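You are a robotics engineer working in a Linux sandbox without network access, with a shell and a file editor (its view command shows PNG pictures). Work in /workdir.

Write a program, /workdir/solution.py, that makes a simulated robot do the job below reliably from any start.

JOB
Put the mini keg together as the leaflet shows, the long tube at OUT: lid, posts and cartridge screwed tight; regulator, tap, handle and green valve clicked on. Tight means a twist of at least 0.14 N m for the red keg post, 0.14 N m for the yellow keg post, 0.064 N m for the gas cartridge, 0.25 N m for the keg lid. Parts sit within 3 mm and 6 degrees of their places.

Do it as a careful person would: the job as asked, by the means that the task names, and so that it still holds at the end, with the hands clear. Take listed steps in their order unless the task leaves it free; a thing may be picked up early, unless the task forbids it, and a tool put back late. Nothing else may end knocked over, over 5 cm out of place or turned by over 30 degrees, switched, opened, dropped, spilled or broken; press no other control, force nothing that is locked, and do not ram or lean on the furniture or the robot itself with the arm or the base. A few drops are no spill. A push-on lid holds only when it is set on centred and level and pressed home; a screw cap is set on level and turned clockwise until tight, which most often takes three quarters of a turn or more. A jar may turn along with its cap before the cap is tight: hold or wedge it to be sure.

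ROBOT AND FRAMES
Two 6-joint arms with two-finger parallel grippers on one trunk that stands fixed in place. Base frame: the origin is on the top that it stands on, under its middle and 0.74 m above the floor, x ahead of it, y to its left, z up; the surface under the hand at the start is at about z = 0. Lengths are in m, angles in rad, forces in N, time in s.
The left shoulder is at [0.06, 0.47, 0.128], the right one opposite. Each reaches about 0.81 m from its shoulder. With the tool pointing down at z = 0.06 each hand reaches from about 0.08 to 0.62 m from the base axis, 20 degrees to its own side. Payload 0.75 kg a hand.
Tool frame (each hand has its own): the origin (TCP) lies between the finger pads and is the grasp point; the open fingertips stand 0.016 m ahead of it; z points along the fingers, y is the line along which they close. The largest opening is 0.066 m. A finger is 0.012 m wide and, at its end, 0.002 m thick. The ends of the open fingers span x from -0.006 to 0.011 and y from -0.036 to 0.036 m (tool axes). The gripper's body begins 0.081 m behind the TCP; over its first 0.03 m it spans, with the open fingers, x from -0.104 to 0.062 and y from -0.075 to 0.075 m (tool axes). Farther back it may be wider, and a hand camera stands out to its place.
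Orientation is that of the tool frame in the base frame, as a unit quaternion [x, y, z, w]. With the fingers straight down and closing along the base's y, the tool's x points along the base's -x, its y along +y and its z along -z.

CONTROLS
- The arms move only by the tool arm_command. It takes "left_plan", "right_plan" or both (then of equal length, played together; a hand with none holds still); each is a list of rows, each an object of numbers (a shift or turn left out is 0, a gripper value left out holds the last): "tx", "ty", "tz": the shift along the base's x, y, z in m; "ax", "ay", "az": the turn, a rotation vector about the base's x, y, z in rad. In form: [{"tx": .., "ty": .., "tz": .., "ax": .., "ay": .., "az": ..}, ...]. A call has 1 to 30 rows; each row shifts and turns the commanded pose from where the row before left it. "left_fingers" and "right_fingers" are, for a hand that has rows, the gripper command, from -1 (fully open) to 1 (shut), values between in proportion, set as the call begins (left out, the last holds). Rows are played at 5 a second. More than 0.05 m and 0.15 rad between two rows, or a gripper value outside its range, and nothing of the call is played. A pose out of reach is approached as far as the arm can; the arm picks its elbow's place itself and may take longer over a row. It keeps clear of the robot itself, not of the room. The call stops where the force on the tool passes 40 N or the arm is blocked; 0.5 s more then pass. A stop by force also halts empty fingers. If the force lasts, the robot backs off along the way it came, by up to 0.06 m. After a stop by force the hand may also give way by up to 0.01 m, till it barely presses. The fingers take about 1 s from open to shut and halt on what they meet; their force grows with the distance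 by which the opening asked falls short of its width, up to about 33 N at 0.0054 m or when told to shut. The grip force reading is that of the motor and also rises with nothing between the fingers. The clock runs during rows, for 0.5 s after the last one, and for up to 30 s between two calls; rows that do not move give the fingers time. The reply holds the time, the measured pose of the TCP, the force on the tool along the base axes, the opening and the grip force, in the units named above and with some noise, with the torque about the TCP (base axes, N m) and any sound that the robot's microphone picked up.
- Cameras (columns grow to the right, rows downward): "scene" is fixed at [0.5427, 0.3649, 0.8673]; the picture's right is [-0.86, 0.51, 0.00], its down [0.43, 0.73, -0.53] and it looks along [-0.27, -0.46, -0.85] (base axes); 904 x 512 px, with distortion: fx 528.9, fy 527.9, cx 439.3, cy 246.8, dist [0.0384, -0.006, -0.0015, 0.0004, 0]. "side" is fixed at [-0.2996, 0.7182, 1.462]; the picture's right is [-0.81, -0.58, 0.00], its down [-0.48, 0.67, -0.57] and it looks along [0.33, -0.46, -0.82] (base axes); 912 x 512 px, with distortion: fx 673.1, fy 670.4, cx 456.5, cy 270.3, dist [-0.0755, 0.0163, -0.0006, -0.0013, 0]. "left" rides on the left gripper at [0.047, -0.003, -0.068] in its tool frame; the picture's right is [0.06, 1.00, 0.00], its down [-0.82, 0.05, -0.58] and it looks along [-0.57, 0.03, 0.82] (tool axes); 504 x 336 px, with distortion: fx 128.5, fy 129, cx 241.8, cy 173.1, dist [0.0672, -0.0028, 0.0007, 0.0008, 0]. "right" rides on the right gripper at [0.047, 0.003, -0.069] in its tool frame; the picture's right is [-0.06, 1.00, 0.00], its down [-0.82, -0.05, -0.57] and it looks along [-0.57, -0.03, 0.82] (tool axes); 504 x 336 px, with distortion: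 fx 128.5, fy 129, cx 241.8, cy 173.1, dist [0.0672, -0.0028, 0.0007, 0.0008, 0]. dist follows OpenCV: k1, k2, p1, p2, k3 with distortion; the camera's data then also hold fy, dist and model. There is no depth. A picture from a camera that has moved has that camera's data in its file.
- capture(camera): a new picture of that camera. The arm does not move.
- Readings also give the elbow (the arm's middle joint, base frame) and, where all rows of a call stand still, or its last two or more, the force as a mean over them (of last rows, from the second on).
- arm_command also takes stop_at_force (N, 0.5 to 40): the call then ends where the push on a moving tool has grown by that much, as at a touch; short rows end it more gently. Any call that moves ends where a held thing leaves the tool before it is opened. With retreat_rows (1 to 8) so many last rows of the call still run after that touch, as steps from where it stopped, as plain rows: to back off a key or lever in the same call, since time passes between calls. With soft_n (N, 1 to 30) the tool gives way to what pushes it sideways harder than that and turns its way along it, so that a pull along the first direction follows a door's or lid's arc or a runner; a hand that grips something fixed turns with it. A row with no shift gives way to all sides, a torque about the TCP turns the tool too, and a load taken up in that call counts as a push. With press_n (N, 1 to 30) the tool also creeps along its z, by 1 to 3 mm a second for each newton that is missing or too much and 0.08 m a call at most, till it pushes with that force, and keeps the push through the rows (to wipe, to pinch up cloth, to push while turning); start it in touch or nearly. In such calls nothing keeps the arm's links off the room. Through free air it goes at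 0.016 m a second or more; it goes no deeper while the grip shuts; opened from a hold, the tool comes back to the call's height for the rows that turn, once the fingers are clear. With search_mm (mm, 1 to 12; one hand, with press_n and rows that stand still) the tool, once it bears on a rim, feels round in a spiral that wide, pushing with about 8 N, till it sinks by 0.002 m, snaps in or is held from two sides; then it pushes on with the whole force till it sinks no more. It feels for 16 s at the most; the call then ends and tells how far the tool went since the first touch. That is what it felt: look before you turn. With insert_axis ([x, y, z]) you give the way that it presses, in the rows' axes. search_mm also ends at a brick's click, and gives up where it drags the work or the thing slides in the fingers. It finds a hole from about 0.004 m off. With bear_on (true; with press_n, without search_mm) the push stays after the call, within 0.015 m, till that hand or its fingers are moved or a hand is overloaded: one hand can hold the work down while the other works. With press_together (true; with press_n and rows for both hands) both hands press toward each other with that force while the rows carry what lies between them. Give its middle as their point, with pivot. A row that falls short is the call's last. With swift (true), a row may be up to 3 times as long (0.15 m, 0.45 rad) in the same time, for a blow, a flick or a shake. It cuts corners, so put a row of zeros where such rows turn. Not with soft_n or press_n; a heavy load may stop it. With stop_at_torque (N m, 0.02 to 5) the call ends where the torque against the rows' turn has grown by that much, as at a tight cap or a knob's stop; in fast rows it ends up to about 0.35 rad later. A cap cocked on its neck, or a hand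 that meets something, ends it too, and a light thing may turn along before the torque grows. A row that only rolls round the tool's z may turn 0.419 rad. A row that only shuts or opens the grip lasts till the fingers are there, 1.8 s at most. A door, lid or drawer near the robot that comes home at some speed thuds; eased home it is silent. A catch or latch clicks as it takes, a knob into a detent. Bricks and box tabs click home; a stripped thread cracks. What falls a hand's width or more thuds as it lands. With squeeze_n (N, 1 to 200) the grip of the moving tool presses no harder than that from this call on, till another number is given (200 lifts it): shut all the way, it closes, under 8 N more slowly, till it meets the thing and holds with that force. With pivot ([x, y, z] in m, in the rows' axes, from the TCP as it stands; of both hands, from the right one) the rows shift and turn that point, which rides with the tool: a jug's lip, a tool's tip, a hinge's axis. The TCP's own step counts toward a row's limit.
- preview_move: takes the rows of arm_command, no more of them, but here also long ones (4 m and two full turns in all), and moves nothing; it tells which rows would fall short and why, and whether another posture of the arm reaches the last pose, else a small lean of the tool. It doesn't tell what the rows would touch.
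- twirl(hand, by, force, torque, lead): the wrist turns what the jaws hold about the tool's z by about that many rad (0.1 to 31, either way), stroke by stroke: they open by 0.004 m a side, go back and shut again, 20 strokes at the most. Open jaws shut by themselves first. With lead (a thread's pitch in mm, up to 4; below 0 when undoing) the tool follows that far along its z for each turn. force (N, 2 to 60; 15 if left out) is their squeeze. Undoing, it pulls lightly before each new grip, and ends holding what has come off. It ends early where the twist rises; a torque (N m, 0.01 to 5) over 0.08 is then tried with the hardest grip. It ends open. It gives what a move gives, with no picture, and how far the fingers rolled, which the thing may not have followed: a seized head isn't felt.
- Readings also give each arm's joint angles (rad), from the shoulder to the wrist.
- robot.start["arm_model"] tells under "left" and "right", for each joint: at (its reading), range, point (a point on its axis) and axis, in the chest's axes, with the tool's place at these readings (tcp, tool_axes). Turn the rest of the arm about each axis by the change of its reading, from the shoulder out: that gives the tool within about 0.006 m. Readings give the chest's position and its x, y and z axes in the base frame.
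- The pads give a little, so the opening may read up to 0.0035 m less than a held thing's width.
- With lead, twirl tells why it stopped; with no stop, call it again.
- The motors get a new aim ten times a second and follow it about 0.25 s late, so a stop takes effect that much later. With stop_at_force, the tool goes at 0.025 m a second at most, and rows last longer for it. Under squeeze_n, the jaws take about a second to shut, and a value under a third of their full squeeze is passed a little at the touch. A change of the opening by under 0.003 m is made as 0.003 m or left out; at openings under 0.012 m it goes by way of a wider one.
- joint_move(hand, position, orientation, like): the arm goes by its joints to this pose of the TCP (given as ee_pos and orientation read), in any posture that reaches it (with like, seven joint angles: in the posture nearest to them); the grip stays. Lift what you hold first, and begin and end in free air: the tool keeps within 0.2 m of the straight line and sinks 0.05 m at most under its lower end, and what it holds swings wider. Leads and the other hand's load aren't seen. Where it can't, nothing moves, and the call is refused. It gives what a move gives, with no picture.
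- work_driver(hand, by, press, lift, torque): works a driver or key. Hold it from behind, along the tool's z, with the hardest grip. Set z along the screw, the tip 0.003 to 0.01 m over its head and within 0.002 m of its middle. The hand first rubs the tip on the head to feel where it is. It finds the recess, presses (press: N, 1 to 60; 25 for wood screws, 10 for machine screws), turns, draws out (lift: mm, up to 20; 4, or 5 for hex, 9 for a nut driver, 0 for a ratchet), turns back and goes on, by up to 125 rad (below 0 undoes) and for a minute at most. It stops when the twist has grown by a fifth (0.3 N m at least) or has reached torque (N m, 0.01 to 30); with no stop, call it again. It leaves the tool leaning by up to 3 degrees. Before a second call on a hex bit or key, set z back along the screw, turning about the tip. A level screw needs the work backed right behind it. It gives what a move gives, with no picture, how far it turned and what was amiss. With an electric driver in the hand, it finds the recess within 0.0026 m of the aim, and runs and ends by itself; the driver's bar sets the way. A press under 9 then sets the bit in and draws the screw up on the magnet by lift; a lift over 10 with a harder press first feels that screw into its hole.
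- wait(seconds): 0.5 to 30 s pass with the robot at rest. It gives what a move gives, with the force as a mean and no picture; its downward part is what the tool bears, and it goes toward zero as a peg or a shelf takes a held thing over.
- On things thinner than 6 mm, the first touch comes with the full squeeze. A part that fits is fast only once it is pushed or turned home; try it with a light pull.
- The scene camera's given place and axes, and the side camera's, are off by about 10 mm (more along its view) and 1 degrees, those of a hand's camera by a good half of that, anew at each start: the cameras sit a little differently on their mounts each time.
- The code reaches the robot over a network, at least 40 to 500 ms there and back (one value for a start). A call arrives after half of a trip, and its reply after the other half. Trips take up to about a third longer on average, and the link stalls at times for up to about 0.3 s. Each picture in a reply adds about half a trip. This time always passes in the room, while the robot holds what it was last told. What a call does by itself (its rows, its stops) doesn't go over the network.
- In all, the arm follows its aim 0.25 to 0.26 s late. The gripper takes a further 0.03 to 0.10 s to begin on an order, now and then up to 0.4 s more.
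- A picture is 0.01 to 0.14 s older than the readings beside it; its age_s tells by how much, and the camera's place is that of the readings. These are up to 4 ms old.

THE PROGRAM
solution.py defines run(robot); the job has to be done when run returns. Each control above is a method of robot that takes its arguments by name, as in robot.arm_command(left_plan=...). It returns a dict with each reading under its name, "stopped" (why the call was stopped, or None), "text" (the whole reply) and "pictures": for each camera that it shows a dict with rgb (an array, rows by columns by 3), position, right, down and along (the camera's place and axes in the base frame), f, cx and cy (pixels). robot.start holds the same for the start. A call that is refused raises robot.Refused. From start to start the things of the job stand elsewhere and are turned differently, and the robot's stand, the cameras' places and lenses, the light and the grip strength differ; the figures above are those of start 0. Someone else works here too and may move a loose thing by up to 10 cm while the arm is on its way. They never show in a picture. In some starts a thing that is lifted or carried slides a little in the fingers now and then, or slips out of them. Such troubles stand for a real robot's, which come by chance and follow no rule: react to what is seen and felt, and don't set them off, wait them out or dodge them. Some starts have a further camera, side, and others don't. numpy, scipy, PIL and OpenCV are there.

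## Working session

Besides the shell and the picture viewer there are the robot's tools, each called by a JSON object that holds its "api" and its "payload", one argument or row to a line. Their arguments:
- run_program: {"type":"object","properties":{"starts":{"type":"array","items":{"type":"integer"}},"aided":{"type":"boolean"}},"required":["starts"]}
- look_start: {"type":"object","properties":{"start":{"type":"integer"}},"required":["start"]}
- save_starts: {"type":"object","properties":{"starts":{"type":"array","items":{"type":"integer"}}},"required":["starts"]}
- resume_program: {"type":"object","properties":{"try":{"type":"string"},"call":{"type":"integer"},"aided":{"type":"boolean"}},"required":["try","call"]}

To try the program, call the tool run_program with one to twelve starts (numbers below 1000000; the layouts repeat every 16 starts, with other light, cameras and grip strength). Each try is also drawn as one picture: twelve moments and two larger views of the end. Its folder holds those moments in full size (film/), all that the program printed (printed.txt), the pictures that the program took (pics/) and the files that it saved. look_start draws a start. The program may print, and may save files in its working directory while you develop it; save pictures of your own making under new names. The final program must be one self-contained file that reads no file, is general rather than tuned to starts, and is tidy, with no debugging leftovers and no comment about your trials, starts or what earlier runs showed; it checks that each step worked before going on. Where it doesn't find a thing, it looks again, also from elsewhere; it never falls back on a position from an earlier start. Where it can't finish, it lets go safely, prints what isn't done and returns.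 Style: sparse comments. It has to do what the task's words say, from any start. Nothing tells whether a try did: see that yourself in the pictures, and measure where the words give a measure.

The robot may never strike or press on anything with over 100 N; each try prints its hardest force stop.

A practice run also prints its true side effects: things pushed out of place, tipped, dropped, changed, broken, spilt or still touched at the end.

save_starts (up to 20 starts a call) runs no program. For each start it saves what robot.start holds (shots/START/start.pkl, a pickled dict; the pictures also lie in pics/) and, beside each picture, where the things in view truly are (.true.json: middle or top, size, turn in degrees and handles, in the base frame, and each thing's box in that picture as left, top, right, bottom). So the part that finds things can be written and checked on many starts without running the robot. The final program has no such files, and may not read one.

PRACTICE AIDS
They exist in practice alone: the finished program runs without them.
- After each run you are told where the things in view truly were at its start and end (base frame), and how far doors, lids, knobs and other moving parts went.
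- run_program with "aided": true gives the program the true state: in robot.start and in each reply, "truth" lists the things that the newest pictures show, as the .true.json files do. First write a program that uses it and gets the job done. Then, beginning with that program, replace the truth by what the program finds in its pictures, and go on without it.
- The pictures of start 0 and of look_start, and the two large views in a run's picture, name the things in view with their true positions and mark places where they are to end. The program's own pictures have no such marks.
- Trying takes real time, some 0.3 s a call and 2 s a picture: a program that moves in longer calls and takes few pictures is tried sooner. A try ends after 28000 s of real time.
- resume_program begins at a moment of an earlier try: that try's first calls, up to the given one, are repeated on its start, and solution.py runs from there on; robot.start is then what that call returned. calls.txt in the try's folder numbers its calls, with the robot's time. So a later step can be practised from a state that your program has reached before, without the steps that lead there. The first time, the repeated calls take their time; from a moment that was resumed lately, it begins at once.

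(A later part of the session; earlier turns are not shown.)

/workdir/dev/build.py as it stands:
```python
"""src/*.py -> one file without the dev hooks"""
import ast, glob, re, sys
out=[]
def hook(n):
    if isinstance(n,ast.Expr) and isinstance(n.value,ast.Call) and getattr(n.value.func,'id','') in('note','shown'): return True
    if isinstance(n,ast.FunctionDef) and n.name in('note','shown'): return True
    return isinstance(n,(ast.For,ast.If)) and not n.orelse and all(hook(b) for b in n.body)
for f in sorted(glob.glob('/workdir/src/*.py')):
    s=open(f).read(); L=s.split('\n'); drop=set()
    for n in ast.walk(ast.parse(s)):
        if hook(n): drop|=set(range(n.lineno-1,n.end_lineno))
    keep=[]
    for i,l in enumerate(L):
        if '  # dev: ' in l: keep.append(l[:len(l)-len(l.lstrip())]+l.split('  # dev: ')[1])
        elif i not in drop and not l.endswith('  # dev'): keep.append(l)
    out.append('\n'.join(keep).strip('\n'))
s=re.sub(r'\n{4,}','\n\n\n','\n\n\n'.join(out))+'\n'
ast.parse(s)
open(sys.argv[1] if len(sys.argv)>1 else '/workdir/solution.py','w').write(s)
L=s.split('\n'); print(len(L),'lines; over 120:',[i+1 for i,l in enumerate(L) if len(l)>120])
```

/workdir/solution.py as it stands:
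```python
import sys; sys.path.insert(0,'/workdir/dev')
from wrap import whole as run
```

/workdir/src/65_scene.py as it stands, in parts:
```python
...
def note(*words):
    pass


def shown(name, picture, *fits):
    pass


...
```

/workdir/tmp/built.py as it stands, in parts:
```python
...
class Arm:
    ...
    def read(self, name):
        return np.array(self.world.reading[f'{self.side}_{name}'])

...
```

```bash
cd /workdir && python dev/brief.py 066 | fold -w 220; python dev/final.py 066 | cut -c1-220; cat dev/final.py; cat dev/kegmoves.py
```

```text
066_start100  #172| gask r2.5 +16.0 s0.71 #212| lid r0.3 +5.3 s0.49 T7,39,71@2.05 #322| valv rinf > valv r1.6 !!343:the green valve is not where it was!! valv r3.6 S +5.3 #393| sho r1.1 +22.6 #442| lon r1.2 -101.3 +93.6 
#517| popp r0.3 +0.2 s0.33 #563| popp r0.1 +0.6 s0.34 #599| s0.34 red l0.4 +5.4 s0.61 T8,24,31@3.08 #736| s0.27 yel r1.9 +5.8 s0.50 T16,24,32@3.07 #869| regu rinf > !!881:stopped in row 7 (left hand): the held thing left
 the tool; !! regu l19.6 > regu r4.1 +6.3 #944| tap r2.8 S S S +6.9 #986| cart r7.0 > cart r1.6 +3.5 s0.67 T8,17,12@3.04 #1131| hand r0.9 +2.3 #1172|
066_start102  SEARCH(cartridge) #171| gask r2.2 +15.2 s0.74 #218| lid r0.3 +5.3 s0.44 T5,22,S67@2.07 #320| valv r2.1 +4.5 #364| sho l1.2 S S -35.4 -34.5 +19.9 !!466:the short tube is not in its seat!! #480| lon r3.1 +90.
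4 #532| popp rinf !!532:no way to take the poppet!! popp r0.3 +-0.3 S s0.27 #594| SEARCH(poppet) popp r0.9 +0.5 s0.21 #686| s0.37 red l3.2 S S -12.0 +7.0 s0.69 T10,24,31@3.08 #840| s0.27 yel r4.9 S S -9.9 +5.1 S s0.60 T1
4,25,39@3.00 #996| regu r22.1 > !!1012:stopped in row 6 (right hand): the held thing left the tool;!! SEARCH(regulator) regu r22.9 > !!1077:the fingers missed the regulator!! regu r21.8 > S S regu l2.8 S S -16.6 S -16.3 
S +1.9 #1164| tap r4.2 S +6.7 #1204| cart r3.7 S +2.8 S s0.63 T4,16,16@3.00 #1329| hand r2.2 +0.3 #1361|
066_start103  #176| gask r2.2 +15.2 s0.70 #215| lid r0.3 +5.6 s0.62 T7,8,S79@2.02 #315| valv l9.8 > valv r1.6 S +3.1 #370| sho l1.5 +22.7 !!422:the short tube is not in its seat!! #436| lon l1.2 S +89.2 !!479:the long tu
be is not in its seat!! #494| popp l4.6 -6.6 +0.8 s0.30 #576| popp r0.1 +1.9 s0.36 #623| s0.38 red l1.6 S S +6.5 S s0.61 T7,29,29@3.08 #761| s0.23 yel r3.6 S -12.3 -12.3 S +6.5 s0.67 T18,27,34@3.12 #926| regu l17.2 > reg
u l0.9 +5.7 #985| tap r2.0 S +8.0 S +5.9 #1054| cart l4.3 +3.8 s0.71 T10,18,16@3.16 #1187| hand r1.1 -10.8 +2.9 #1246|
066_start104  #189| gask r2.2 +11.7 s0.73 #230| lid r0.3 +5.3 s0.56 T4,21,S76@2.06 #332| valv r8.9 > valv r1.7 +7.4 #392| sho l1.2 +19.9 #440| lon l3.0 +89.9 !!476:something holds the hand up!! #497| popp l0.4 +0.6 s0.18
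 #547| popp l1.4 S -6.9 +1.5 s0.31 #631| s0.22 red l2.7 +6.1 s0.51 T10,28,24@3.04 #758| s0.27 yel r3.1 S -13.3 +7.5 s0.58 T12,21,38@3.05 #909| regu l17.4 > regu l0.3 S +4.4 #963| tap r1.9 +7.2 #1007| cart l2.0 S +4.3 s0.
74 T6,10,20@3.10 #1131| hand r1.1 +4.5 #1172|
066_start105  #176| gask r6.1 +15.7 s0.75 #217| lid r0.3 +5.8 s0.50 T5,6,S70@2.03 #315| valv r6.0 +0.4 #351| sho l1.3 +20.3 S !!402:the short tube is not in its seat!! #416| lon r2.7 +92.4 #463| popp l0.8 -5.4 -5.2 -5.7 
+-0.8 s0.21 #606| popp r1.9 +1.4 s0.29 #654| s0.27 red rinf > red l1.2 +6.4 s0.54 T8,22,42@3.06 #800| s0.26 yel r1.3 S S +6.5 s0.56 T10,22,38@3.02 #937| regu r21.2 > regu r2.9 +6.7 #999| tap r2.9 +4.4 #1044| cart l2.1 +3
.4 s0.69 T11,16,18@3.08 #1171| hand rinf > hand r0.9 -11.4 +3.4 #1245|
066_start106  #181| gask r2.4 +14.2 s0.76 #226| lid r0.3 +5.5 s0.55 T2,29,S76@2.06 #328| valv l16.7 > valv l2.0 S +6.4 #384| sho r6.0 +22.1 S #441| lon l2.7 +90.1 #483| popp l5.1 -5.9 -5.9 -6.6 -6.2 +0.1 s0.33 #668| popp
 r0.1 +0.6 s0.34 #707| s0.28 red r1.6 -10.5 +6.3 s0.60 T14,27,31@3.00 #897| s0.21 yel r2.0 S S +6.5 s0.52 T14,27,38@3.08 #1031| regu r2.9 +6.1 #1065| tap r1.9 S S S +5.6 #1105| cart l5.5 +4.7 s0.69 TS26@3.02 #1279| hand 
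r2.2 -9.8 +1.5 #1335|
066_start107  #176| gask r2.2 S +14.1 s0.69 #224| lid r0.3 !!239:stopped in row 7 (right hand): the held thing left the tool;!! lid r0.3 +4.4 s0.54 T27,63,65@2.13 #352| valv r10.5 > valv r1.6 S +4.5 #413| sho l1.1 +21.4 
S #462| lon l1.0 +92.8 #521| popp l0.0 +1.4 s0.42 #564| popp r0.2 +2.8 s0.38 #610| s0.31 red l2.2 +6.2 s0.62 T8,19,45@3.09 #745| s0.32 yel r0.0 S +6.7 s0.55 T15,27,44@3.04 #880| regu l17.4 > regu l0.1 +3.8 #939| tap r2.6
 +5.6 #981| cart l0.1 +4.5 s0.73 T3,10,21@3.01 #1102| hand r8.0 > hand r1.0 +1.5 #1166|
066_start109  #170| gask r3.6 +14.5 s0.74 #215| lid r0.3 +5.6 s0.47 T3,34,75@2.10 #318| valv r1.7 +2.1 #354| sho l1.2 +21.4 !!408:the short tube is not in its seat!! #424| lon l1.9 -104.9 +90.5 #514| popp l0.6 +2.5 s0.38
 #559| popp r0.6 +2.3 s0.37 #598| s0.28 red l1.6 S S +6.2 s0.55 T19,25,37@3.08 #734| s0.22 yel r3.7 S +4.4 s0.42 T16,29,36@3.00 #875| regu l17.5 > regu l0.7 +6.2 #932| tap r1.8 S S S +5.7 #977| cart l5.3 +1.7 s0.75 T22@3
.04 #1135| hand r4.0 +1.7 #1175|
066_start100 gasket [1, 0, 115] t0; lid [0, 0, 125] t0; valve [0, 0, 136] t0; tube [-58, 0, 108] t0; tube [59, 0, 73] t0; t valve [-58, 0, 132] t0;  valve+ [59, 0, 132] t0; post [-57, 0, 129] t0; post [58, -1, 129] t0; r
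066_start102 gasket [0, -1, 115] t0; lid [0, 0, 125] t0; valve [0, 0, 137] t0; tube [-58, -1, 108] t0; tube [58, 0, 73] t0; t valve [-58, -1, 132] t0;  valve+ [58, 0, 132] t0; post [-58, 0, 129] t0; post [58, 0, 129] t0;
066_start103 gasket [-1, -1, 115] t0; lid [0, 0, 125] t0; valve [0, 0, 137] t1; tube [-58, 0, 108] t0; tube [58, -1, 73] t0; t valve [-58, 0, 132] t0;  valve+ [58, -1, 132] t0; post [-58, 0, 129] t0; post [58, -1, 129] t
066_start104 gasket [-1, 0, 115] t0; lid [0, 0, 125] t0; valve [-1, 0, 137] t1; tube [-59, 0, 108] t0; tube [57, 1, 73] t0; t valve [-58, 0, 132] t0;  valve+ [58, 1, 132] t0; post [-58, 0, 129] t0; post [58, 1, 129] t0; 
066_start105 gasket [1, -1, 115] t0; lid [0, 0, 125] t0; valve [0, 0, 136] t0; tube [-57, -1, 108] t0; tube [59, 0, 73] t0; t valve [-57, -1, 132] t0;  valve+ [59, 0, 132] t0; post [-58, -1, 129] t0; post [58, 0, 129] t0
066_start106 gasket [1, 0, 115] t0; lid [0, 0, 125] t0; valve [0, 0, 136] t0; tube [-58, 0, 108] t0; tube [58, -1, 73] t0; t valve [-57, 1, 132] t0;  valve+ [58, -1, 132] t0; post [-58, 0, 129] t0; post [59, 0, 129] t0; 
066_start107 gasket [1, 0, 115] t0; lid [0, 0, 125] t0; valve [0, 0, 136] t0; tube [-57, 1, 108] t0; tube [58, 0, 73] t0; t valve [-57, 0, 132] t0;  valve+ [58, 0, 132] t0; post [-58, 0, 129] t0; post [58, -1, 129] t0; r
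066_start109 gasket [2, 0, 115] t0; lid [0, 0, 125] t0; valve [0, 0, 137] t0; tube [-57, 0, 108] t0; tube [58, 0, 73] t0; t valve [-57, 0, 132] t0;  valve+ [58, 0, 132] t0; post [-57, 0, 129] t0; post [58, 0, 129] t0; re
"""last known truth of each part in the keg's frame (aided runs)"""
import sys; sys.path.insert(0,'/workdir/dev')
from lib import *
for run in sorted(glob.glob('/workdir/runs/'+sys.argv[1]+'*')):
    f=open(run+'/tape.pkl','rb'); seen={}; keg=None; vt=[]
    while True:
        try: c,k,r=pickle.load(f)
        except Exception: break
        if c!='capture' or not r.get('truth'): continue
        keg=next((t for t in r['truth'] if t['name']=='mini keg'),keg)
        for t in r['truth']:
            if t['name'] in NAMES and keg and t['centre'][2]>0.06:
                rel=turn(Z,-keg['yaw']*DEG)@(np.array(t['centre'])-[*keg['centre'][:2],0])
                seen[t['name']+('+' if 'poppet' in t['name'] and rel[0]>0 else '')]=(np.round(rel*1e3).astype(int).tolist(),t['tilt'],round((t['yaw']-keg['yaw']+180)%360-180))
    print(run[14:],'; '.join(f'{n.split()[-1] if "poppet" not in n else n[-7:]} {p} t{t:.0f}'+(f' y{y}' if n in('gas regulator','tap coupler') else '') for n,(p,t,y) in seen.items()))
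import sys; sys.path.insert(0,'/workdir/dev')
from lib import *
for run in sorted(glob.glob('/workdir/runs/'+sys.argv[1]+'*')):
    f=open(run+'/tape.pkl','rb'); last=None; n=-1; out=[]
    L=[(int(l.split()[0]),l.split('====')[1].split(' cost')[0]) for l in open(run+'/log.txt') if '====' in l]
    while True:
        try: c,k,r=pickle.load(f); n+=1
        except Exception: break
        t=next((t for t in r.get('truth') or [] if t['name']=='mini keg'),None)
        if t and c in('capture','start'):
            if last and (norm(np.subtract(t['centre'],last[1]['centre']))>0.003 or abs(t['yaw']-last[1]['yaw'])>2.5):
                out.append(f"{last[0]}-{n}{([x[1] for x in L if x[0]<=n] or [''])[-1]} {(np.subtract(t['centre'],last[1]['centre'])[:2]*1e3).round().astype(int).tolist()} {t['yaw']-last[1]['yaw']:.0f}deg")
            last=n,t
    if out: print(run[14:],'; '.join(out))
```

```bash
cd /workdir && awk '$1>=865 && $1<=945' runs/066_start100/log.txt | cut -c1-200 | head -60; echo ------; awk '$1>=990 && $1<=1165' runs/066_start102/log.txt | cut -c1-200 | head -90
```

```text
 869 keg 0.54 352 [-1.9 0.3 0.4 -6.5 -3.5 -2.5]
 869 TRUTH yellow post [58.0 -0.0 129.0] yaw -28.00 tilt 0 keg [274.0 -121.0 63.0] -89.00 0 
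 869 SAVED 9 t 1529.60
 869 ==== regulator right cost inf lean -172.50 depth 13.50 at [0.0 -0.0 11.0] yaw 0.00
 869 relay 4.84 1.01 left -112.50 [323.2 182.3 17.3]
 872 fit 0.62 0.54 [-0.2 0.3 0.1 0.8 0.1 -3.0]
 872 room 3.64 -2.50
 874 fit 0.62 0.54 [0.1 -0.1 -0.4 0.0 0.2 5.0]
 874 room 3.65 -2.50
 876 fit 0.59 0.50 [0.1 -0.2 -0.3 -0.5 -0.2 1.4]
 876 room 3.64 -2.50
 878 shut 29.00 30.00 33.20
 880 load 1 0.47 [0.6 -0.1 -0.1 -2.6 5.5 10.6] slid 0.52 [0.8 -0.0 -1.6 -0.4 -21.6 13.8] 29.00
 881 TROUBLE stopped in row 7 (left hand): the held thing left the tool; the commanded pose is now the measured one
 886 keg 0.58 311 [-0.5 0.6 0.3 4.4 -4.2 -0.5]
 892 look regulator [431.6 126.2 10.0] 0.52 0.44 [426.1 112.3 17.0] -0.15 err [-3, 3, 3] tilt 99
 892 ==== regulator left cost 19.56 lean 67.50 depth 13.50 at [0.0 -0.0 11.0] yaw 135.00
 892 relay 5.16 1.13 left -112.50 [322.5 182.1 17.3]
 894 fit 0.59 0.54 [0.4 -1.0 -1.1 0.3 0.2 -18.8]
 894 room 3.65 -2.50
 896 fit 0.54 0.46 [-0.2 0.0 -0.8 -0.0 0.2 5.8]
 896 room 3.65 -2.50
 898 fit 0.53 0.45 [0.0 -0.1 -0.6 -0.2 0.6 -4.4]
 898 room 3.64 -2.50
 901 shut 29.00 30.00 33.30
 903 load 1 0.48 [0.3 -0.1 -0.1 -12.8 15.9 -1.1] slid 0.49 [0.4 -0.1 0.3 -11.1 44.8 -3.6] 29.00
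 905 load 1 0.47 [0.5 -0.1 0.4 0.0 9.7 4.7] slid 0.48 [0.5 -0.1 0.9 -2.5 29.9 1.1] 29.00
 908 ==== regulator right cost 4.06 lean -45.00 depth 13.50 at [-0.0 -4.8 27.0] yaw 0.00
 912 fit 0.46 0.64 [-1.2 0.9 1.9 -5.6 0.1 -15.9]
 912 room 4.24 -2.50
 914 fit 0.37 0.64 [0.0 -0.1 0.4 -0.5 -0.1 0.3]
 914 room 4.25 -2.50
 916 fit 0.31 0.61 [0.1 -0.2 0.1 -0.1 -0.2 3.0]
 916 room 4.24 -2.50
 919 shut 33.60 34.50 32.70
 921 load 1 0.59 [-0.7 -0.1 -0.3 5.3 -7.6 -8.5] slid 0.60 [-0.8 -0.1 -0.3 6.1 -14.0 -9.2] 33.60
 923 watch 6.78 [0.0 112.5 65.2] 72.19
 926 keg 0.58 268 [-0.4 -1.2 -0.1 -4.1 -0.3 -2.8]
 926 keg 0.59 252 [0.4 -0.9 -1.1 3.5 -4.1 -2.9]
 926 load 2 0.41 [-0.8 -0.0 -0.2 -7.0 -1.0 9.1] slid 0.44 [-1.4 0.1 1.5 -15.2 17.4 9.0] 33.60
 929 keg 0.56 238 [-0.9 0.8 -0.1 -3.3 0.3 2.9]
 929 keg 0.57 250 [0.2 -0.8 -1.0 4.0 -4.0 0.1]
 929 load 2 0.44 [-0.8 -0.1 -0.1 1.0 2.4 5.1] slid 0.48 [-1.3 -0.1 1.2 -1.6 -6.7 2.0] 33.60
 937 try [0.0 0.0] from [-0.2 0.2 19.0] to [-0.6 1.0 6.3] mouth 17.50 [-1.9 -0.7 0.6] True
 938 press 10 [2.5 2.5 13.5]
 939 HEARD snap
 939 press 15 [3.9 5.8 17.4]
 940 press 20 [2.0 2.8 24.4]
 944 SAVED 10 t 1685.70
 944 ==== tap right cost 2.84 lean -45.00 depth 8.00 at [-0.0 0.0 11.0] yaw 0.00
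------
 991 stroke 2/3 4/1 3/4 2/6 5/7 3/5 14/7 25/6 39/8 15.60 turns 3.00 True
 996 keg 0.62 425 [-2.5 0.7 1.2 1.1 -6.4 0.5]
 996 TRUTH yellow post [58.0 -0.0 129.0] yaw -44.00 tilt 0 keg [348.0 -108.0 63.0] -88.00 0 
 996 SAVED 9 t 2044.60
 996 ==== regulator right cost 22.10 lean -75.00 depth 13.50 at [-0.0 0.0 11.0] yaw 240.00
 996 relay 3.67 0.98 right -97.50 [430.1 -491.1 17.3]
 999 fit 0.52 0.48 [-1.8 -0.2 -0.4 -1.0 0.7 5.2]
 999 room 4.75 -2.50
1001 fit 0.43 0.32 [0.3 0.4 -3.4 0.3 -0.0 1.9]
1001 room 4.74 -2.50
1003 fit 0.41 0.36 [0.4 -0.9 4.9 -0.3 0.6 -16.6]
1003 room 4.75 -2.50
1009 shut 29.10 30.00 33.10
1011 load 1 0.34 [0.1 -0.0 -0.5 -5.1 -24.0 12.0] slid 0.34 [0.9 -0.2 3.2 8.1 86.6 7.7] 29.10
1012 TROUBLE stopped in row 6 (right hand): the held thing left the tool; the commanded pose is now the measured one
1017 keg 0.56 374 [-1.3 -0.8 0.5 0.0 0.2 2.8]
1023 look regulator [192.7 -114.6 10.0] NOTHING
1023 SEARCH regulator
1067 look regulator [271.9 -213.8 15.2] 0.48 0.40 [271.4 -213.8 15.9] -0.15 err [-6, -2, 2] tilt 99
1067 ==== regulator right cost 22.89 lean 75.00 depth 13.50 at [0.0 0.0 11.0] yaw 90.00
1067 relay 4.00 1.34 right -127.50 [153.6 81.1 17.3]
1069 fit 0.57 0.54 [0.5 -0.2 0.5 -0.9 -0.4 7.9]
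1069 room 2.96 -2.50
1071 fit 0.55 0.51 [-0.2 0.2 -0.4 0.4 0.2 -5.5]
1071 room 2.96 -2.50
1073 fit 0.54 0.49 [-0.1 -0.0 -0.3 -0.1 -0.1 0.9]
1073 room 2.96 -2.50
1077 shut 36.30 30.00 33.60
1077 TROUBLE the fingers missed the regulator
1083 keg 0.53 383 [0.7 0.5 1.6 -4.9 0.0 -1.0]
1089 look regulator [271.6 -213.8 15.8] 0.51 0.44 [267.9 -215.7 15.7] -0.15 err [-6, -2, 2] tilt 99
1089 ==== regulator right cost 21.78 lean 75.00 depth 13.50 at [0.0 0.0 11.0] yaw 90.00
1089 relay 4.14 1.33 right 127.50 [152.9 80.6 17.3]
1091 fit 0.56 0.50 [-0.2 2.3 -1.2 0.1 -0.6 -37.1]
1091 room 2.81 -2.50
1093 fit 0.51 0.47 [-0.4 -0.4 1.0 -0.5 -0.1 14.9]
1093 room 2.82 -2.50
1095 fit 0.50 0.52 [-0.1 -0.4 0.7 -1.5 -0.6 3.2]
1095 room 2.84 -2.50
1098 shut 27.60 30.00 32.60
1100 load 1 0.19 [1.0 0.0 0.3 12.4 -5.5 -9.2] slid 0.36 [-3.8 -0.0 -0.1 -0.2 -30.1 -2.4] 27.60
1100 SLID
1103 load 1 0.15 [0.9 0.0 0.7 -7.6 -2.9 8.5] slid 0.40 [-3.3 -0.1 -2.0 -5.0 29.0 1.4] 27.60
1103 SLID
1106 ==== regulator left cost 2.84 lean 60.00 depth 11.00 at [-0.0 -4.8 27.0] yaw 0.00
1110 fit 0.55 0.48 [0.4 0.6 0.8 -0.2 -4.9 120.3]
1110 room 3.13 -2.50
1112 fit 0.53 0.44 [0.5 -0.2 -1.2 0.5 0.0 14.9]
1112 room 3.13 -2.50
1114 fit 0.53 0.43 [0.1 0.1 -0.0 0.6 0.3 0.9]
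1114 room 3.13 -2.50
1118 shut 33.90 34.50 33.80
1120 load 1 0.54 [-0.1 -0.2 -0.1 21.6 -18.4 20.0] slid 0.56 [-0.1 -0.2 -0.4 10.2 -38.9 18.9] 33.90
1122 keg 0.49 296 [0.1 0.6 1.1 3.9 -4.5 3.5]
1122 load 1 0.15 [1.5 -0.3 -1.2 0.8 6.6 -2.2] slid 0.41 [6.5 -0.2 -1.5 -6.9 22.5 -14.9] 33.90
1122 SLID
1124 keg 0.47 255 [-0.8 -0.4 0.2 -4.9 -2.7 1.6]
1124 load 1 0.14 [1.5 -0.3 -0.9 0.4 6.9 -7.0] slid 0.39 [5.6 -0.4 -0.5 -5.0 -17.6 -12.7] 33.90
1124 SLID
1131 try [0.0 0.0] from [-0.0 0.1 20.7] to [0.2 -1.1 16.6] mouth 17.50 [-4.9 7.4 7.2] False
1134 keg 0.48 261 [0.0 0.8 0.1 4.9 -4.5 -2.0]
1134 load 1 0.14 [1.5 -0.3 -0.9 2.4 6.7 -7.6] slid 0.39 [5.8 -0.3 -0.7 -1.9 3.3 -14.8] 33.90
1134 SLID
1144 try [0.0 0.2] from [1.0 0.3 20.3] to [0.6 -0.3 16.3] mouth 17.50 [-4.5 6.0 5.4] False
1146 keg 0.48 257 [-0.7 -0.6 0.2 -1.9 -3.8 2.4]
1146 load 1 0.14 [1.5 -0.3 -0.9 3.6 7.0 -8.0] slid 0.38 [5.5 -0.3 -0.6 -0.1 -6.1 -12.1] 33.90
1146 SLID
1156 try [-0.2 0.2] from [-0.2 0.5 19.6] to [-0.5 -0.4 1.9] mouth 17.50 [-5.3 3.5 0.3] True
1157 press 10 [0.5 0.1 14.3]
1158 press 15 [-0.5 1.2 17.5]
1159 HEARD snap
1159 press 20 [-0.5 1.0 24.3]
1160 press 25 [-0.1 -2.6 29.3]
1164 SAVED 10 t 2470.40
1164 ==== tap right cost 4.19 lean 67.50 depth 13.50 at [0.0 -0.0 11.0] yaw 0.00
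```

View /workdir/runs/066_start102/film.png

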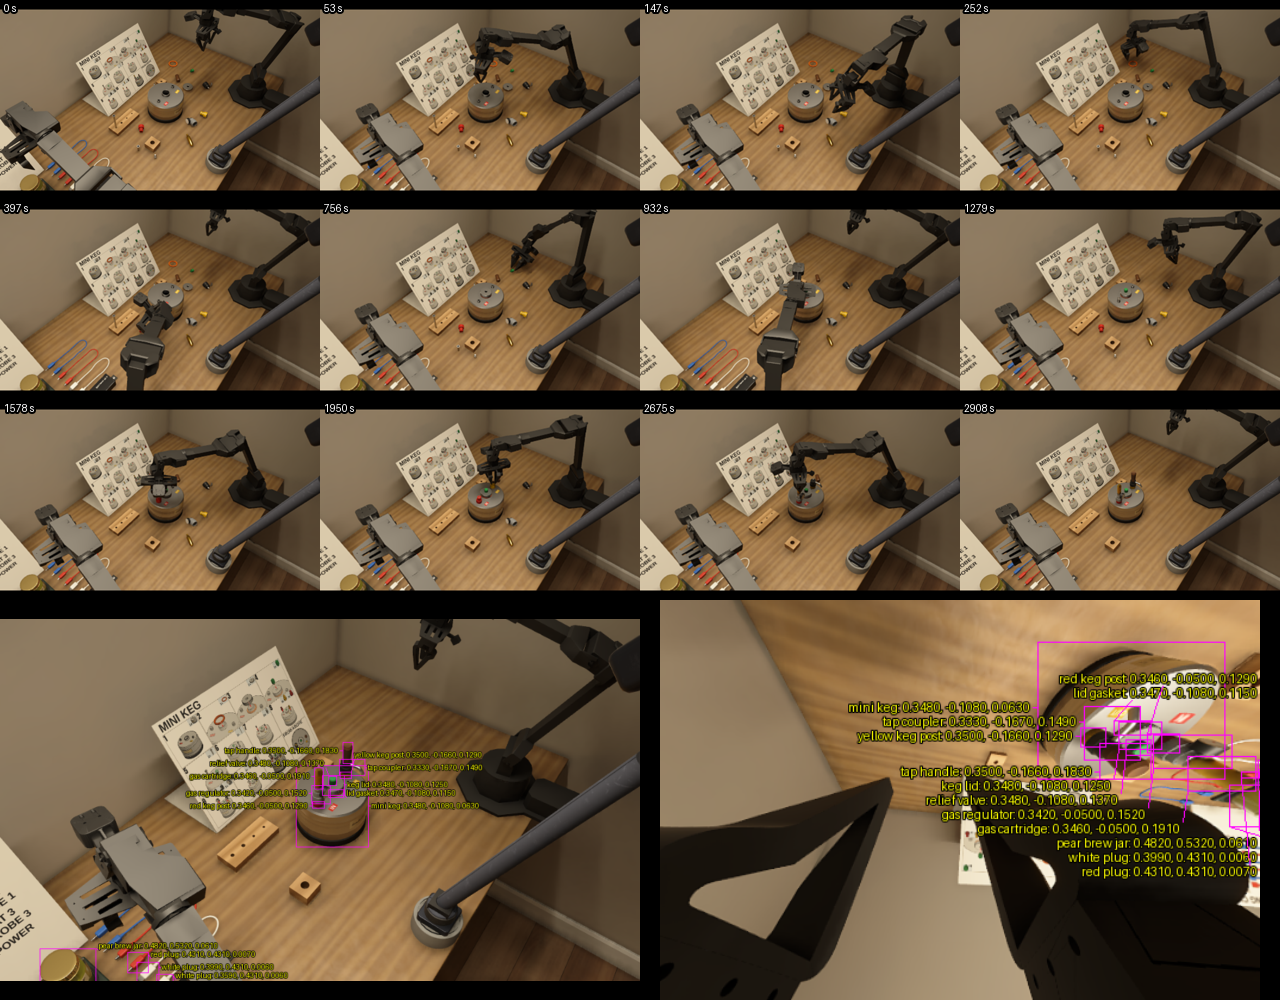

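```bash
cd /workdir && python dev/build.py && wc -l solution.py && cp solution.py tmp/built_067.py && cp -r src tmp/src_067 && python -c "
import ast,sys
s=open('solution.py').read(); ast.parse(s)
print([l for l in s.splitlines() if 'open(' in l or 'truth' in l or 'note(' in l or 'shown(' in l or '# dev' in l])
" && head -30 solution.py
```

```text
2594 lines; over 120: []
2593 solution.py
[]
"""Puts the mini keg together with two arms, guided by their hand cameras."""
import collections
import functools
import itertools

import cv2
import numpy as np
from scipy.spatial import ConvexHull

MM = 1e-3
DEG = np.pi / 180
UP = np.array([0., 0., 1.])
X, Y, Z = range(3)


class Trouble(Exception):
    """A step didn't work out."""


class BadGrip(Trouble):
    """The held part has to be put down and taken anew."""


# ---------------------------------------------------------------- geometry

def norm(v):
    return np.linalg.norm(v, axis=-1)


def unit(v):
```

{"api": "run_program", "payload": {
  "starts": [110,111,112,113,114,115,116,117,118,119]
}}

```text
start 110: the program ran to its end; ended at 2108 s after 1277 calls; force stops 0; side effects: none; picture: runs/067_start110/film.png
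truly, at the start (base frame, m): mini keg middle [0.359, -0.065, 0.063], turned -94.0 degrees; short dip tube middle [0.385, 0.188, 0.018], turned 47.0 degrees; long dip tube middle [0.418, 0.199, 0.057], turned -82.0 degrees; poppet valve middle [0.301, 0.254, 0.013], turned -11.0 degrees; poppet valve middle [0.482, -0.076, 0.013], turned -92.0 degrees; lid gasket middle [0.387, -0.244, 0.003], turned 150.0 degrees; keg lid middle [0.417, -0.41, 0.007], turned -178.0 degrees; relief valve middle [0.221, -0.036, 0.009], turned 94.0 degrees; red keg post middle [0.297, 0.07, 0.013], turned 15.0 degrees; yellow keg post middle [0.197, -0.254, 0.013], turned -88.0 degrees; gas regulator middle [0.166, -0.016, 0.014], turned -99.0 degrees; tap coupler middle [0.227, -0.395, 0.01], turned 11.0 degrees; tap handle middle [0.225, -0.163, 0.011], turned 84.0 degrees; gas cartridge middle [0.308, 0.135, 0.009], turned -114.0 degrees; pear brew jar middle [0.482, 0.582, 0.061], turned -90.0 degrees; white plug middle [0.399, 0.481, 0.006], turned -180.0 degrees
truly, at the end (base frame, m): mini keg middle [0.353, -0.064, 0.063], turned -90.0 degrees; short dip tube middle [0.353, -0.007, 0.108], turned -36.0 degrees; long dip tube middle [0.352, -0.122, 0.073], turned -9.0 degrees; poppet valve middle [0.353, -0.122, 0.132], turned -123.0 degrees; lid gasket middle [0.353, -0.064, 0.115], turned 73.0 degrees; keg lid middle [0.353, -0.064, 0.125], turned -152.0 degrees; relief valve middle [0.353, -0.064, 0.136], turned 119.0 degrees; red keg post middle [0.354, -0.006, 0.129], turned 94.0 degrees; yellow keg post middle [0.353, -0.122, 0.129], turned -25.0 degrees; gas regulator middle [0.35, -0.006, 0.152], turned -90.0 degrees; tap coupler middle [0.335, -0.121, 0.149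], turned -94.0 degrees; tap handle middle [0.353, -0.122, 0.183], turned -45.0 degrees; gas cartridge middle [0.354, -0.006, 0.191], turned 120.0 degrees; white lead middle [0.379, 0.384, 0.003]; red plug middle [0.431, 0.481, 0.007], turned -180.0 degrees; red lead middle [0.45, 0.384, 0.003]

start 111: the program ran to its end; ended at 2043 s after 1215 calls; force stops 0; side effects: none; picture: runs/067_start111/film.png
truly, at the start (base frame, m): mini keg middle [0.248, -0.072, 0.063], turned -92.0 degrees; short dip tube middle [0.46, 0.155, 0.018], turned -142.0 degrees; long dip tube middle [0.398, 0.204, 0.057], turned -90.0 degrees; poppet valve middle [0.18, 0.23, 0.013], turned -83.0 degrees; poppet valve middle [0.308, 0.172, 0.013], turned 102.0 degrees; lid gasket middle [0.353, -0.227, 0.003], turned 103.0 degrees; keg lid middle [0.164, -0.278, 0.007], turned -158.0 degrees; relief valve middle [0.454, -0.123, 0.009], turned 18.0 degrees; red keg post middle [0.183, 0.049, 0.013], turned 3.0 degrees; yellow keg post middle [0.27, -0.271, 0.013], turned 22.0 degrees; gas regulator middle [0.304, 0.116, 0.014], turned 133.0 degrees; tap coupler middle [0.387, -0.317, 0.01], turned -138.0 degrees; tap handle middle [0.393, -0.037, 0.011], turned -9.0 degrees; gas cartridge middle [0.142, 0.104, 0.009], turned -169.0 degrees; pear brew jar middle [0.432, 0.582, 0.061], turned -90.0 degrees; red plug middle [0.381, 0.481, 0.007], turned -180.0 degrees
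truly, at the end (base frame, m): mini keg middle [0.249, -0.073, 0.063], turned -92.0 degrees; short dip tube middle [0.251, -0.015, 0.108], turned 92.0 degrees; long dip tube middle [0.246, -0.131, 0.073], turned 128.0 degrees; poppet valve middle [0.251, -0.015, 0.132], turned 51.0 degrees; poppet valve middle [0.246, -0.131, 0.132], turned 148.0 degrees; lid gasket middle [0.249, -0.074, 0.115], turned 131.0 degrees; keg lid middle [0.249, -0.073, 0.125], turned 60.0 degrees; relief valve middle [0.249, -0.073, 0.136], turned -43.0 degrees; red keg post middle [0.25, -0.015, 0.129], turned 176.0 degrees; yellow keg post middle [0.247, -0.131, 0.129], turned -33.0 degrees; gas regulator middle [0.247, -0.015, 0.152], turned -94.0 degrees; tap coupler middle [0.229, -0.13, 0.149], turned -95.0 degrees; tap handle middle [0.247, -0.131, 0.183], turned -150.0 degrees; gas cartridge middle [0.25, -0.015, 0.191], turned 50.0 degrees; white lead middle [0.329, 0.384, 0.003]; white plug middle [0.309, 0.481, 0.006], turned 180.0 degrees

start 112: the program ran to its end; ended at 1232 s after 684 calls; force stops 0; side effects: none; picture: runs/067_start112/film.png
truly, at the start (base frame, m): mini keg middle [0.326, -0.062, 0.063], turned -90.0 degrees; short dip tube middle [0.519, 0.19, 0.018], turned -118.0 degrees; long dip tube middle [0.419, 0.212, 0.057], turned -100.0 degrees; poppet valve middle [0.361, 0.274, 0.013], turned -21.0 degrees; poppet valve middle [0.138, 0.19, 0.013], turned 131.0 degrees; lid gasket middle [0.328, -0.399, 0.003], turned 13.0 degrees; keg lid middle [0.258, -0.274, 0.007], turned 99.0 degrees; relief valve middle [0.459, -0.069, 0.009], turned 28.0 degrees; red keg post middle [0.312, 0.104, 0.013], turned -96.0 degrees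; yellow keg post middle [0.283, -0.196, 0.013], turned 162.0 degrees; gas regulator middle [0.173, 0.004, 0.014], turned 138.0 degrees; tap coupler middle [0.175, -0.093, 0.01], turned -13.0 degrees; tap handle middle [0.356, -0.291, 0.011], turned -148.0 degrees; gas cartridge middle [0.253, 0.101, 0.036], turned -80.0 degrees; cartridge block middle [0.253, 0.101, 0.015], turned -80.0 degrees; tube block middle [0.41, 0.159, 0.011], turned -100.0 degrees
truly, at the end (base frame, m): mini keg middle [0.327, -0.062, 0.063], turned -90.0 degrees; short dip tube middle [0.327, -0.004, 0.108], turned -90.0 degrees; long dip tube middle [0.326, -0.121, 0.073], turned -41.0 degrees; poppet valve middle [0.327, -0.005, 0.132], turned 83.0 degrees; poppet valve middle [0.326, -0.12, 0.132], turned 103.0 degrees; lid gasket middle [0.326, -0.063, 0.115], turned -122.0 degrees; keg lid middle [0.327, -0.062, 0.125], turned -18.0 degrees; relief valve middle [0.327, -0.062, 0.137], turned -61.0 degrees; red keg post middle [0.141, 0.189, 0.011], turned -77.0 degrees; yellow keg post middle [0.283, -0.196, 0.013], turned 162.0 degrees; gas regulator middle [0.173, 0.004, 0.014], turned 138.0 degrees; tap coupler middle [0.175, -0.093, 0.01], turned -13.0 degrees; tap handle middle [0.356, -0.291, 0.011], turned -148.0 degrees; gas cartridge middle [0.253, 0.101, 0.036], turned -80.0 degrees; cartridge block middle [0.253, 0.101, 0.015], turned -80.0 degrees; tube block middle [0.41, 0.159, 0.011], turned -99.0 degrees
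Stopped: something holds the hand up.
Not done: red post, yellow post, regulator, tap, cartridge, handle
The left hand could not be cleared: something holds the hand up

start 113: the program ran to its end; ended at 2166 s after 1305 calls; force stops 0; side effects: none; picture: runs/067_start113/film.png
truly, at the start (base frame, m): mini keg middle [0.416, -0.153, 0.063], turned -97.0 degrees; short dip tube middle [0.435, 0.191, 0.018], turned 60.0 degrees; long dip tube middle [0.455, 0.121, 0.057], turned -88.0 degrees; poppet valve middle [0.391, 0.016, 0.013], turned 36.0 degrees; poppet valve middle [0.236, -0.015, 0.013], turned -91.0 degrees; lid gasket middle [0.25, -0.453, 0.003], turned 3.0 degrees; keg lid middle [0.427, -0.377, 0.007], turned -68.0 degrees; relief valve middle [0.236, -0.357, 0.009], turned 27.0 degrees; red keg post middle [0.332, 0.032, 0.013], turned -79.0 degrees; yellow keg post middle [0.264, -0.262, 0.013], turned 52.0 degrees; gas regulator middle [0.144, -0.169, 0.014], turned 154.0 degrees; tap coupler middle [0.487, -0.52, 0.01], turned 20.0 degrees; tap handle middle [0.268, -0.125, 0.011], turned -136.0 degrees; gas cartridge middle [0.325, 0.113, 0.036], turned -60.0 degrees; pear brew jar middle [0.482, 0.482, 0.061], turned -90.0 degrees; berry brew jar middle [0.482, 0.6, 0.061], turned -90.0 degrees
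truly, at the end (base frame, m): mini keg middle [0.415, -0.153, 0.063], turned -97.0 degrees; short dip tube middle [0.422, -0.096, 0.108], turned 128.0 degrees; long dip tube middle [0.408, -0.211, 0.073], turned 6.0 degrees; poppet valve middle [0.422, -0.095, 0.132], turned 91.0 degrees; poppet valve middle [0.408, -0.21, 0.132], turned -124.0 degrees; lid gasket middle [0.415, -0.153, 0.115], turned -141.0 degrees; keg lid middle [0.415, -0.153, 0.125], turned -27.0 degrees; relief valve middle [0.415, -0.153, 0.137], turned -22.0 degrees; red keg post middle [0.422, -0.095, 0.129], turned 177.0 degrees; yellow keg post middle [0.408, -0.211, 0.129], turned -29.0 degrees; gas regulator middle [0.419, -0.095, 0.152], turned -96.0 degrees; tap coupler middle [0.391, -0.208, 0.149], turned -98.0 degrees; tap handle middle [0.408, -0.211, 0.183], turned -53.0 degrees; gas cartridge middle [0.422, -0.095, 0.191], turned -81.0 degrees; pear brew jar middle [0.482, 0.482, 0.061], turned -90.0 degrees; white plug middle [0.399, 0.381, 0.006], turned -180.0 degrees

start 114: the program ran to its end; ended at 2258 s after 1179 calls; force stops 0; side effects: none; picture: runs/067_start114/film.png
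truly, at the start (base frame, m): mini keg middle [0.327, -0.052, 0.063], turned -87.0 degrees; short dip tube middle [0.402, 0.2, 0.022], turned -95.0 degrees; long dip tube middle [0.405, 0.236, 0.057], turned -95.0 degrees; poppet valve middle [0.484, 0.227, 0.013], turned -59.0 degrees; poppet valve middle [0.417, 0.299, 0.013], turned -62.0 degrees; lid gasket middle [0.131, -0.066, 0.003], turned 152.0 degrees; keg lid middle [0.212, -0.377, 0.007], turned 72.0 degrees; relief valve middle [0.165, -0.061, 0.01], turned 6.0 degrees; red keg post middle [0.314, 0.124, 0.013], turned -9.0 degrees; yellow keg post middle [0.219, -0.297, 0.013], turned -42.0 degrees; gas regulator middle [0.286, 0.196, 0.014], turned 42.0 degrees; tap coupler middle [0.448, -0.326, 0.01], turned 19.0 degrees; tap handle middle [0.181, -0.199, 0.011], turned -108.0 degrees; gas cartridge middle [0.11, 0.173, 0.009], turned 35.0 degrees; pear brew jar middle [0.432, 0.582, 0.061], turned -90.0 degrees; red plug middle [0.381, 0.481, 0.007], turned -180.0 degrees
truly, at the end (base frame, m): mini keg middle [0.328, -0.048, 0.063], turned -85.0 degrees; short dip tube middle [0.323, 0.01, 0.108], turned 101.0 degrees; long dip tube middle [0.334, -0.106, 0.073], turned 123.0 degrees; lid gasket middle [0.328, -0.048, 0.115], turned -139.0 degrees; keg lid middle [0.328, -0.048, 0.125], turned -66.0 degrees; relief valve middle [0.328, -0.048, 0.136], turned 7.0 degrees; red keg post middle [0.323, 0.01, 0.129], turned 51.0 degrees; yellow keg post middle [0.334, -0.106, 0.129], turned -20.0 degrees; gas regulator middle [0.32, 0.009, 0.152], turned -85.0 degrees; tap coupler middle [0.317, -0.106, 0.149], turned -91.0 degrees; tap handle middle [0.334, -0.106, 0.183], turned 171.0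 degrees; gas cartridge middle [0.323, 0.01, 0.191], turned 171.0 degrees; white plug middle [0.309, 0.481, 0.006], turned -180.0 degrees; white plug middle [0.349, 0.481, 0.006], turned -180.0 degrees; white lead middle [0.329, 0.384, 0.003]; pear brew jar middle [0.432, 0.582, 0.061], turned -90.0 degrees

start 115: the program ran to its end; ended at 2278 s after 1271 calls; force stops 0; side effects: none; picture: runs/067_start115/film.png
truly, at the start (base frame, m): mini keg middle [0.317, -0.113, 0.063], turned -94.0 degrees; short dip tube middle [0.28, 0.11, 0.018], turned 163.0 degrees; long dip tube middle [0.432, 0.136, 0.057], turned -103.0 degrees; poppet valve middle [0.466, -0.128, 0.013], turned -83.0 degrees; poppet valve middle [0.186, -0.099, 0.013], turned 108.0 degrees; lid gasket middle [0.206, -0.301, 0.003], turned 92.0 degrees; keg lid middle [0.16, -0.206, 0.007], turned 101.0 degrees; relief valve middle [0.457, -0.027, 0.009], turned 93.0 degrees; red keg post middle [0.226, 0.022, 0.013], turned -103.0 degrees; yellow keg post middle [0.226, -0.238, 0.017], turned -84.0 degrees; gas regulator middle [0.308, 0.17, 0.014], turned 111.0 degrees; tap coupler middle [0.384, -0.427, 0.01], turned 64.0 degrees; tap handle middle [0.307, -0.278, 0.011], turned -15.0 degrees; gas cartridge middle [0.13, 0.068, 0.009], turned -84.0 degrees; pear brew jar middle [0.432, 0.532, 0.061], turned -90.0 degrees; red plug middle [0.381, 0.431, 0.007], turned -180.0 degrees
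truly, at the end (base frame, m): mini keg middle [0.316, -0.113, 0.063], turned -94.0 degrees; short dip tube middle [0.32, -0.055, 0.108], turned -56.0 degrees; long dip tube middle [0.312, -0.171, 0.073], turned -23.0 degrees; poppet valve middle [0.319, -0.056, 0.132], turned -131.0 degrees; lid gasket middle [0.316, -0.114, 0.115], turned 43.0 degrees; keg lid middle [0.316, -0.113, 0.125], turned -57.0 degrees; relief valve middle [0.316, -0.113, 0.136], turned 147.0 degrees; red keg post middle [0.32, -0.056, 0.129], turned 144.0 degrees; yellow keg post middle [0.313, -0.171, 0.129], turned 132.0 degrees; gas regulator middle [0.316, -0.055, 0.152], turned -92.0 degrees; tap coupler middle [0.295, -0.171, 0.149], turned -92.0 degrees; tap handle middle [0.313, -0.171, 0.183], turned -125.0 degrees; gas cartridge middle [0.32, -0.056, 0.191], turned 165.0 degrees; pear brew jar middle [0.432, 0.532, 0.061], turned -90.0 degrees; white plug middle [0.309, 0.431, 0.006], turned -180.0 degrees; white plug middle [0.349, 0.431, 0.006], turned -180.0 degrees

start 116: the program ran to its end; ended at 2620 s after 1276 calls; force stops 0; side effects: none; picture: runs/067_start116/film.png
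truly, at the start (base frame, m): mini keg middle [0.275, -0.119, 0.063], turned -89.0 degrees; short dip tube middle [0.265, 0.059, 0.018], turned 92.0 degrees; long dip tube middle [0.422, 0.062, 0.057], turned -95.0 degrees; poppet valve middle [0.348, 0.068, 0.013], turned 28.0 degrees; poppet valve middle [0.355, -0.274, 0.013], turned 34.0 degrees; lid gasket middle [0.419, -0.117, 0.003], turned -6.0 degrees; keg lid middle [0.276, -0.36, 0.007], turned 94.0 degrees; relief valve middle [0.471, -0.145, 0.009], turned -13.0 degrees; red keg post middle [0.287, 0.012, 0.017], turned -78.0 degrees; yellow keg post middle [0.129, -0.141, 0.013], turned -153.0 degrees; gas regulator middle [0.537, 0.115, 0.014], turned -112.0 degrees; tap coupler middle [0.173, -0.357, 0.01], turned -161.0 degrees; tap handle middle [0.296, -0.453, 0.011], turned 177.0 degrees; gas cartridge middle [0.128, -0.037, 0.009], turned 179.0 degrees; pear brew jar middle [0.432, 0.532, 0.061], turned -90.0 degrees; white plug middle [0.309, 0.431, 0.006], turned 180.0 degrees
truly, at the end (base frame, m): mini keg middle [0.275, -0.12, 0.063], turned -88.0 degrees; short dip tube middle [0.273, -0.062, 0.108], turned 84.0 degrees; long dip tube middle [0.277, -0.178, 0.073], turned 10.0 degrees; poppet valve middle [0.273, -0.062, 0.132], turned 30.0 degrees; poppet valve middle [0.277, -0.178, 0.132], turned 51.0 degrees; lid gasket middle [0.275, -0.12, 0.115], turned 17.0 degrees; keg lid middle [0.275, -0.12, 0.125], turned -84.0 degrees; relief valve middle [0.275, -0.12, 0.136], turned 170.0 degrees; red keg post middle [0.273, -0.062, 0.129], turned -46.0 degrees; yellow keg post middle [0.277, -0.178, 0.129], turned -30.0 degrees; gas regulator middle [0.269, -0.062, 0.152], turned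 -87.0 degrees; tap coupler middle [0.259, -0.178, 0.149], turned -90.0 degrees; tap handle middle [0.277, -0.178, 0.183], turned -119.0 degrees; gas cartridge middle [0.273, -0.062, 0.191], turned -39.0 degrees; white lead middle [0.329, 0.334, 0.003]; red lead middle [0.4, 0.334, 0.003]

start 117: the program ran to its end; ended at 2077 s after 1225 calls; force stops 0; side effects: none; picture: runs/067_start117/film.png
truly, at the start (base frame, m): mini keg middle [0.29, -0.089, 0.063], turned -89.0 degrees; short dip tube middle [0.46, 0.174, 0.018], turned 94.0 degrees; long dip tube middle [0.398, 0.198, 0.057], turned -93.0 degrees; poppet valve middle [0.149, 0.125, 0.013], turned 27.0 degrees; poppet valve middle [0.471, 0.05, 0.013], turned -68.0 degrees; lid gasket middle [0.108, -0.062, 0.003], turned 71.0 degrees; keg lid middle [0.359, -0.278, 0.007], turned -23.0 degrees; relief valve middle [0.33, -0.394, 0.009], turned 99.0 degrees; red keg post middle [0.308, 0.065, 0.013], turned -126.0 degrees; yellow keg post middle [0.14, -0.176, 0.013], turned -102.0 degrees; gas regulator middle [0.228, 0.071, 0.014], turned -120.0 degrees; tap coupler middle [0.182, -0.318, 0.01], turned -8.0 degrees; tap handle middle [0.443, -0.097, 0.011], turned -3.0 degrees; gas cartridge middle [0.153, 0.051, 0.036], turned -123.0 degrees; pear brew jar middle [0.432, 0.582, 0.061], turned -90.0 degrees; red plug middle [0.381, 0.481, 0.007], turned -180.0 degrees
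truly, at the end (base frame, m): mini keg middle [0.29, -0.089, 0.063], turned -90.0 degrees; short dip tube middle [0.289, -0.031, 0.108], turned 136.0 degrees; long dip tube middle [0.29, -0.147, 0.073], turned 129.0 degrees; poppet valve middle [0.289, -0.031, 0.132], turned 30.0 degrees; lid gasket middle [0.29, -0.09, 0.115], turned -47.0 degrees; keg lid middle [0.29, -0.089, 0.125], turned 3.0 degrees; relief valve middle [0.29, -0.089, 0.136], turned -22.0 degrees; red keg post middle [0.29, -0.031, 0.129], turned 160.0 degrees; yellow keg post middle [0.29, -0.147, 0.129], turned -25.0 degrees; gas regulator middle [0.286, -0.031, 0.152], turned -89.0 degrees; tap coupler middle [0.274, -0.141, 0.149], turned -110.0 degrees; tap handle middle [0.29, -0.147, 0.183], turned -96.0 degrees; gas cartridge middle [0.289, -0.031, 0.191], turned -137.0 degrees; pear brew jar middle [0.432, 0.582, 0.061], turned -90.0 degrees; white plug middle [0.309, 0.481, 0.006], turned -180.0 degrees; white plug middle [0.349, 0.481, 0.006], turned -180.0 degrees

start 118: the program ran to its end; ended at 1386 s after 677 calls; force stops 0; side effects: keg gas is still touched; picture: runs/067_start118/film.png
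truly, at the start (base frame, m): mini keg middle [0.349, -0.107, 0.063], turned -88.0 degrees; short dip tube middle [0.303, 0.155, 0.018], turned -27.0 degrees; long dip tube middle [0.454, 0.134, 0.057], turned -91.0 degrees; poppet valve middle [0.223, 0.139, 0.013], turned 0.0 degrees; poppet valve middle [0.492, -0.205, 0.013], turned 148.0 degrees; lid gasket middle [0.522, -0.427, 0.003], turned -64.0 degrees; keg lid middle [0.342, -0.308, 0.007], turned 9.0 degrees; relief valve middle [0.395, -0.435, 0.009], turned 72.0 degrees; red keg post middle [0.363, 0.064, 0.013], turned 130.0 degrees; yellow keg post middle [0.176, -0.19, 0.013], turned 10.0 degrees; gas regulator middle [0.2, -0.115, 0.014], turned -63.0 degrees; tap coupler middle [0.256, -0.387, 0.01], turned -140.0 degrees; tap handle middle [0.423, -0.33, 0.011], turned -46.0 degrees; gas cartridge middle [0.152, -0.023, 0.009], turned -37.0 degrees; pear brew jar middle [0.482, 0.532, 0.061], turned -90.0 degrees; white plug middle [0.399, 0.431, 0.006], turned -180.0 degrees
truly, at the end (base frame, m): mini keg middle [0.327, -0.086, 0.064], turned -74.0 degrees; short dip tube middle [0.311, -0.031, 0.109], turned -177.0 degrees; long dip tube middle [0.343, -0.142, 0.073], turned 31.0 degrees; poppet valve middle [0.344, -0.142, 0.132], turned 178.0 degrees; lid gasket middle [0.328, -0.087, 0.115], turned -135.0 degrees; keg lid middle [0.327, -0.087, 0.125], turned 44.0 degrees; relief valve middle [0.327, -0.087, 0.137], turned -28.0 degrees; red keg post middle [0.311, -0.031, 0.134], turned 153.0 degrees; yellow keg post middle [0.176, -0.19, 0.013], turned 10.0 degrees; gas regulator middle [0.2, -0.115, 0.014], turned -63.0 degrees; tap coupler middle [0.256, -0.387, 0.01], turned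 -140.0 degrees; tap handle middle [0.423, -0.33, 0.011], turned -46.0 degrees; gas cartridge middle [0.152, -0.023, 0.009], turned -37.0 degrees; cartridge block middle [0.268, 0.1, 0.015], turned -90.0 degrees; tube block middle [0.454, 0.08, 0.011], turned -91.0 degrees; valve block middle [0.478, -0.25, 0.008], turned -90.0 degrees
Stopped: something holds the hand up.
Not done: red post, yellow post, regulator, tap, cartridge, handle
The left hand could not be cleared: something holds the hand up

start 119: the program ran to its end; ended at 2285 s after 1236 calls; force stops 0; side effects: none; picture: runs/067_start119/film.png
truly, at the start (base frame, m): mini keg middle [0.274, -0.083, 0.063], turned -166.0 degrees; short dip tube middle [0.278, 0.226, 0.018], turned -1.0 degrees; long dip tube middle [0.408, 0.211, 0.057], turned -87.0 degrees; poppet valve middle [0.43, 0.239, 0.013], turned -162.0 degrees; poppet valve middle [0.428, -0.24, 0.013], turned 77.0 degrees; lid gasket middle [0.109, -0.243, 0.003], turned 162.0 degrees; keg lid middle [0.228, -0.303, 0.007], turned -94.0 degrees; relief valve middle [0.457, -0.106, 0.009], turned -90.0 degrees; red keg post middle [0.298, 0.09, 0.013], turned 16.0 degrees; yellow keg post middle [0.129, -0.066, 0.013], turned -179.0 degrees; gas regulator middle [0.143, 0.264, 0.014], turned -63.0 degrees; tap coupler middle [0.301, -0.416, 0.01], turned -17.0 degrees; tap handle middle [0.342, -0.304, 0.011], turned 130.0 degrees; gas cartridge middle [0.163, 0.066, 0.009], turned 168.0 degrees; valve block middle [0.428, -0.2, 0.008], turned -90.0 degrees; cartridge block middle [0.218, 0.15, 0.015], turned -90.0 degrees
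truly, at the end (base frame, m): mini keg middle [0.272, -0.087, 0.063], turned -166.0 degrees; long dip tube middle [0.216, -0.101, 0.073], turned -13.0 degrees; poppet valve middle [0.329, -0.072, 0.132], turned -162.0 degrees; lid gasket middle [0.272, -0.088, 0.115], turned 115.0 degrees; keg lid middle [0.272, -0.087, 0.125], turned 160.0 degrees; relief valve middle [0.272, -0.087, 0.136], turned -47.0 degrees; red keg post middle [0.329, -0.073, 0.129], turned 72.0 degrees; yellow keg post middle [0.216, -0.102, 0.129], turned -151.0 degrees; gas regulator middle [0.328, -0.069, 0.152], turned -166.0 degrees; tap coupler middle [0.213, -0.085, 0.149], turned -170.0 degrees; tap handle middle [0.216, -0.102, 0.183], turned -103.0 degrees; gas cartridge middle [0.328, -0.073, 0.191], turned 77.0 degrees; white lead middle [0.329, 0.384, 0.003]; white plug middle [0.309, 0.481, 0.006], turned 180.0 degrees; white plug middle [0.349, 0.481, 0.006], turned -180.0 degrees; red plug middle [0.381, 0.481, 0.007], turned -180.0 degrees
```

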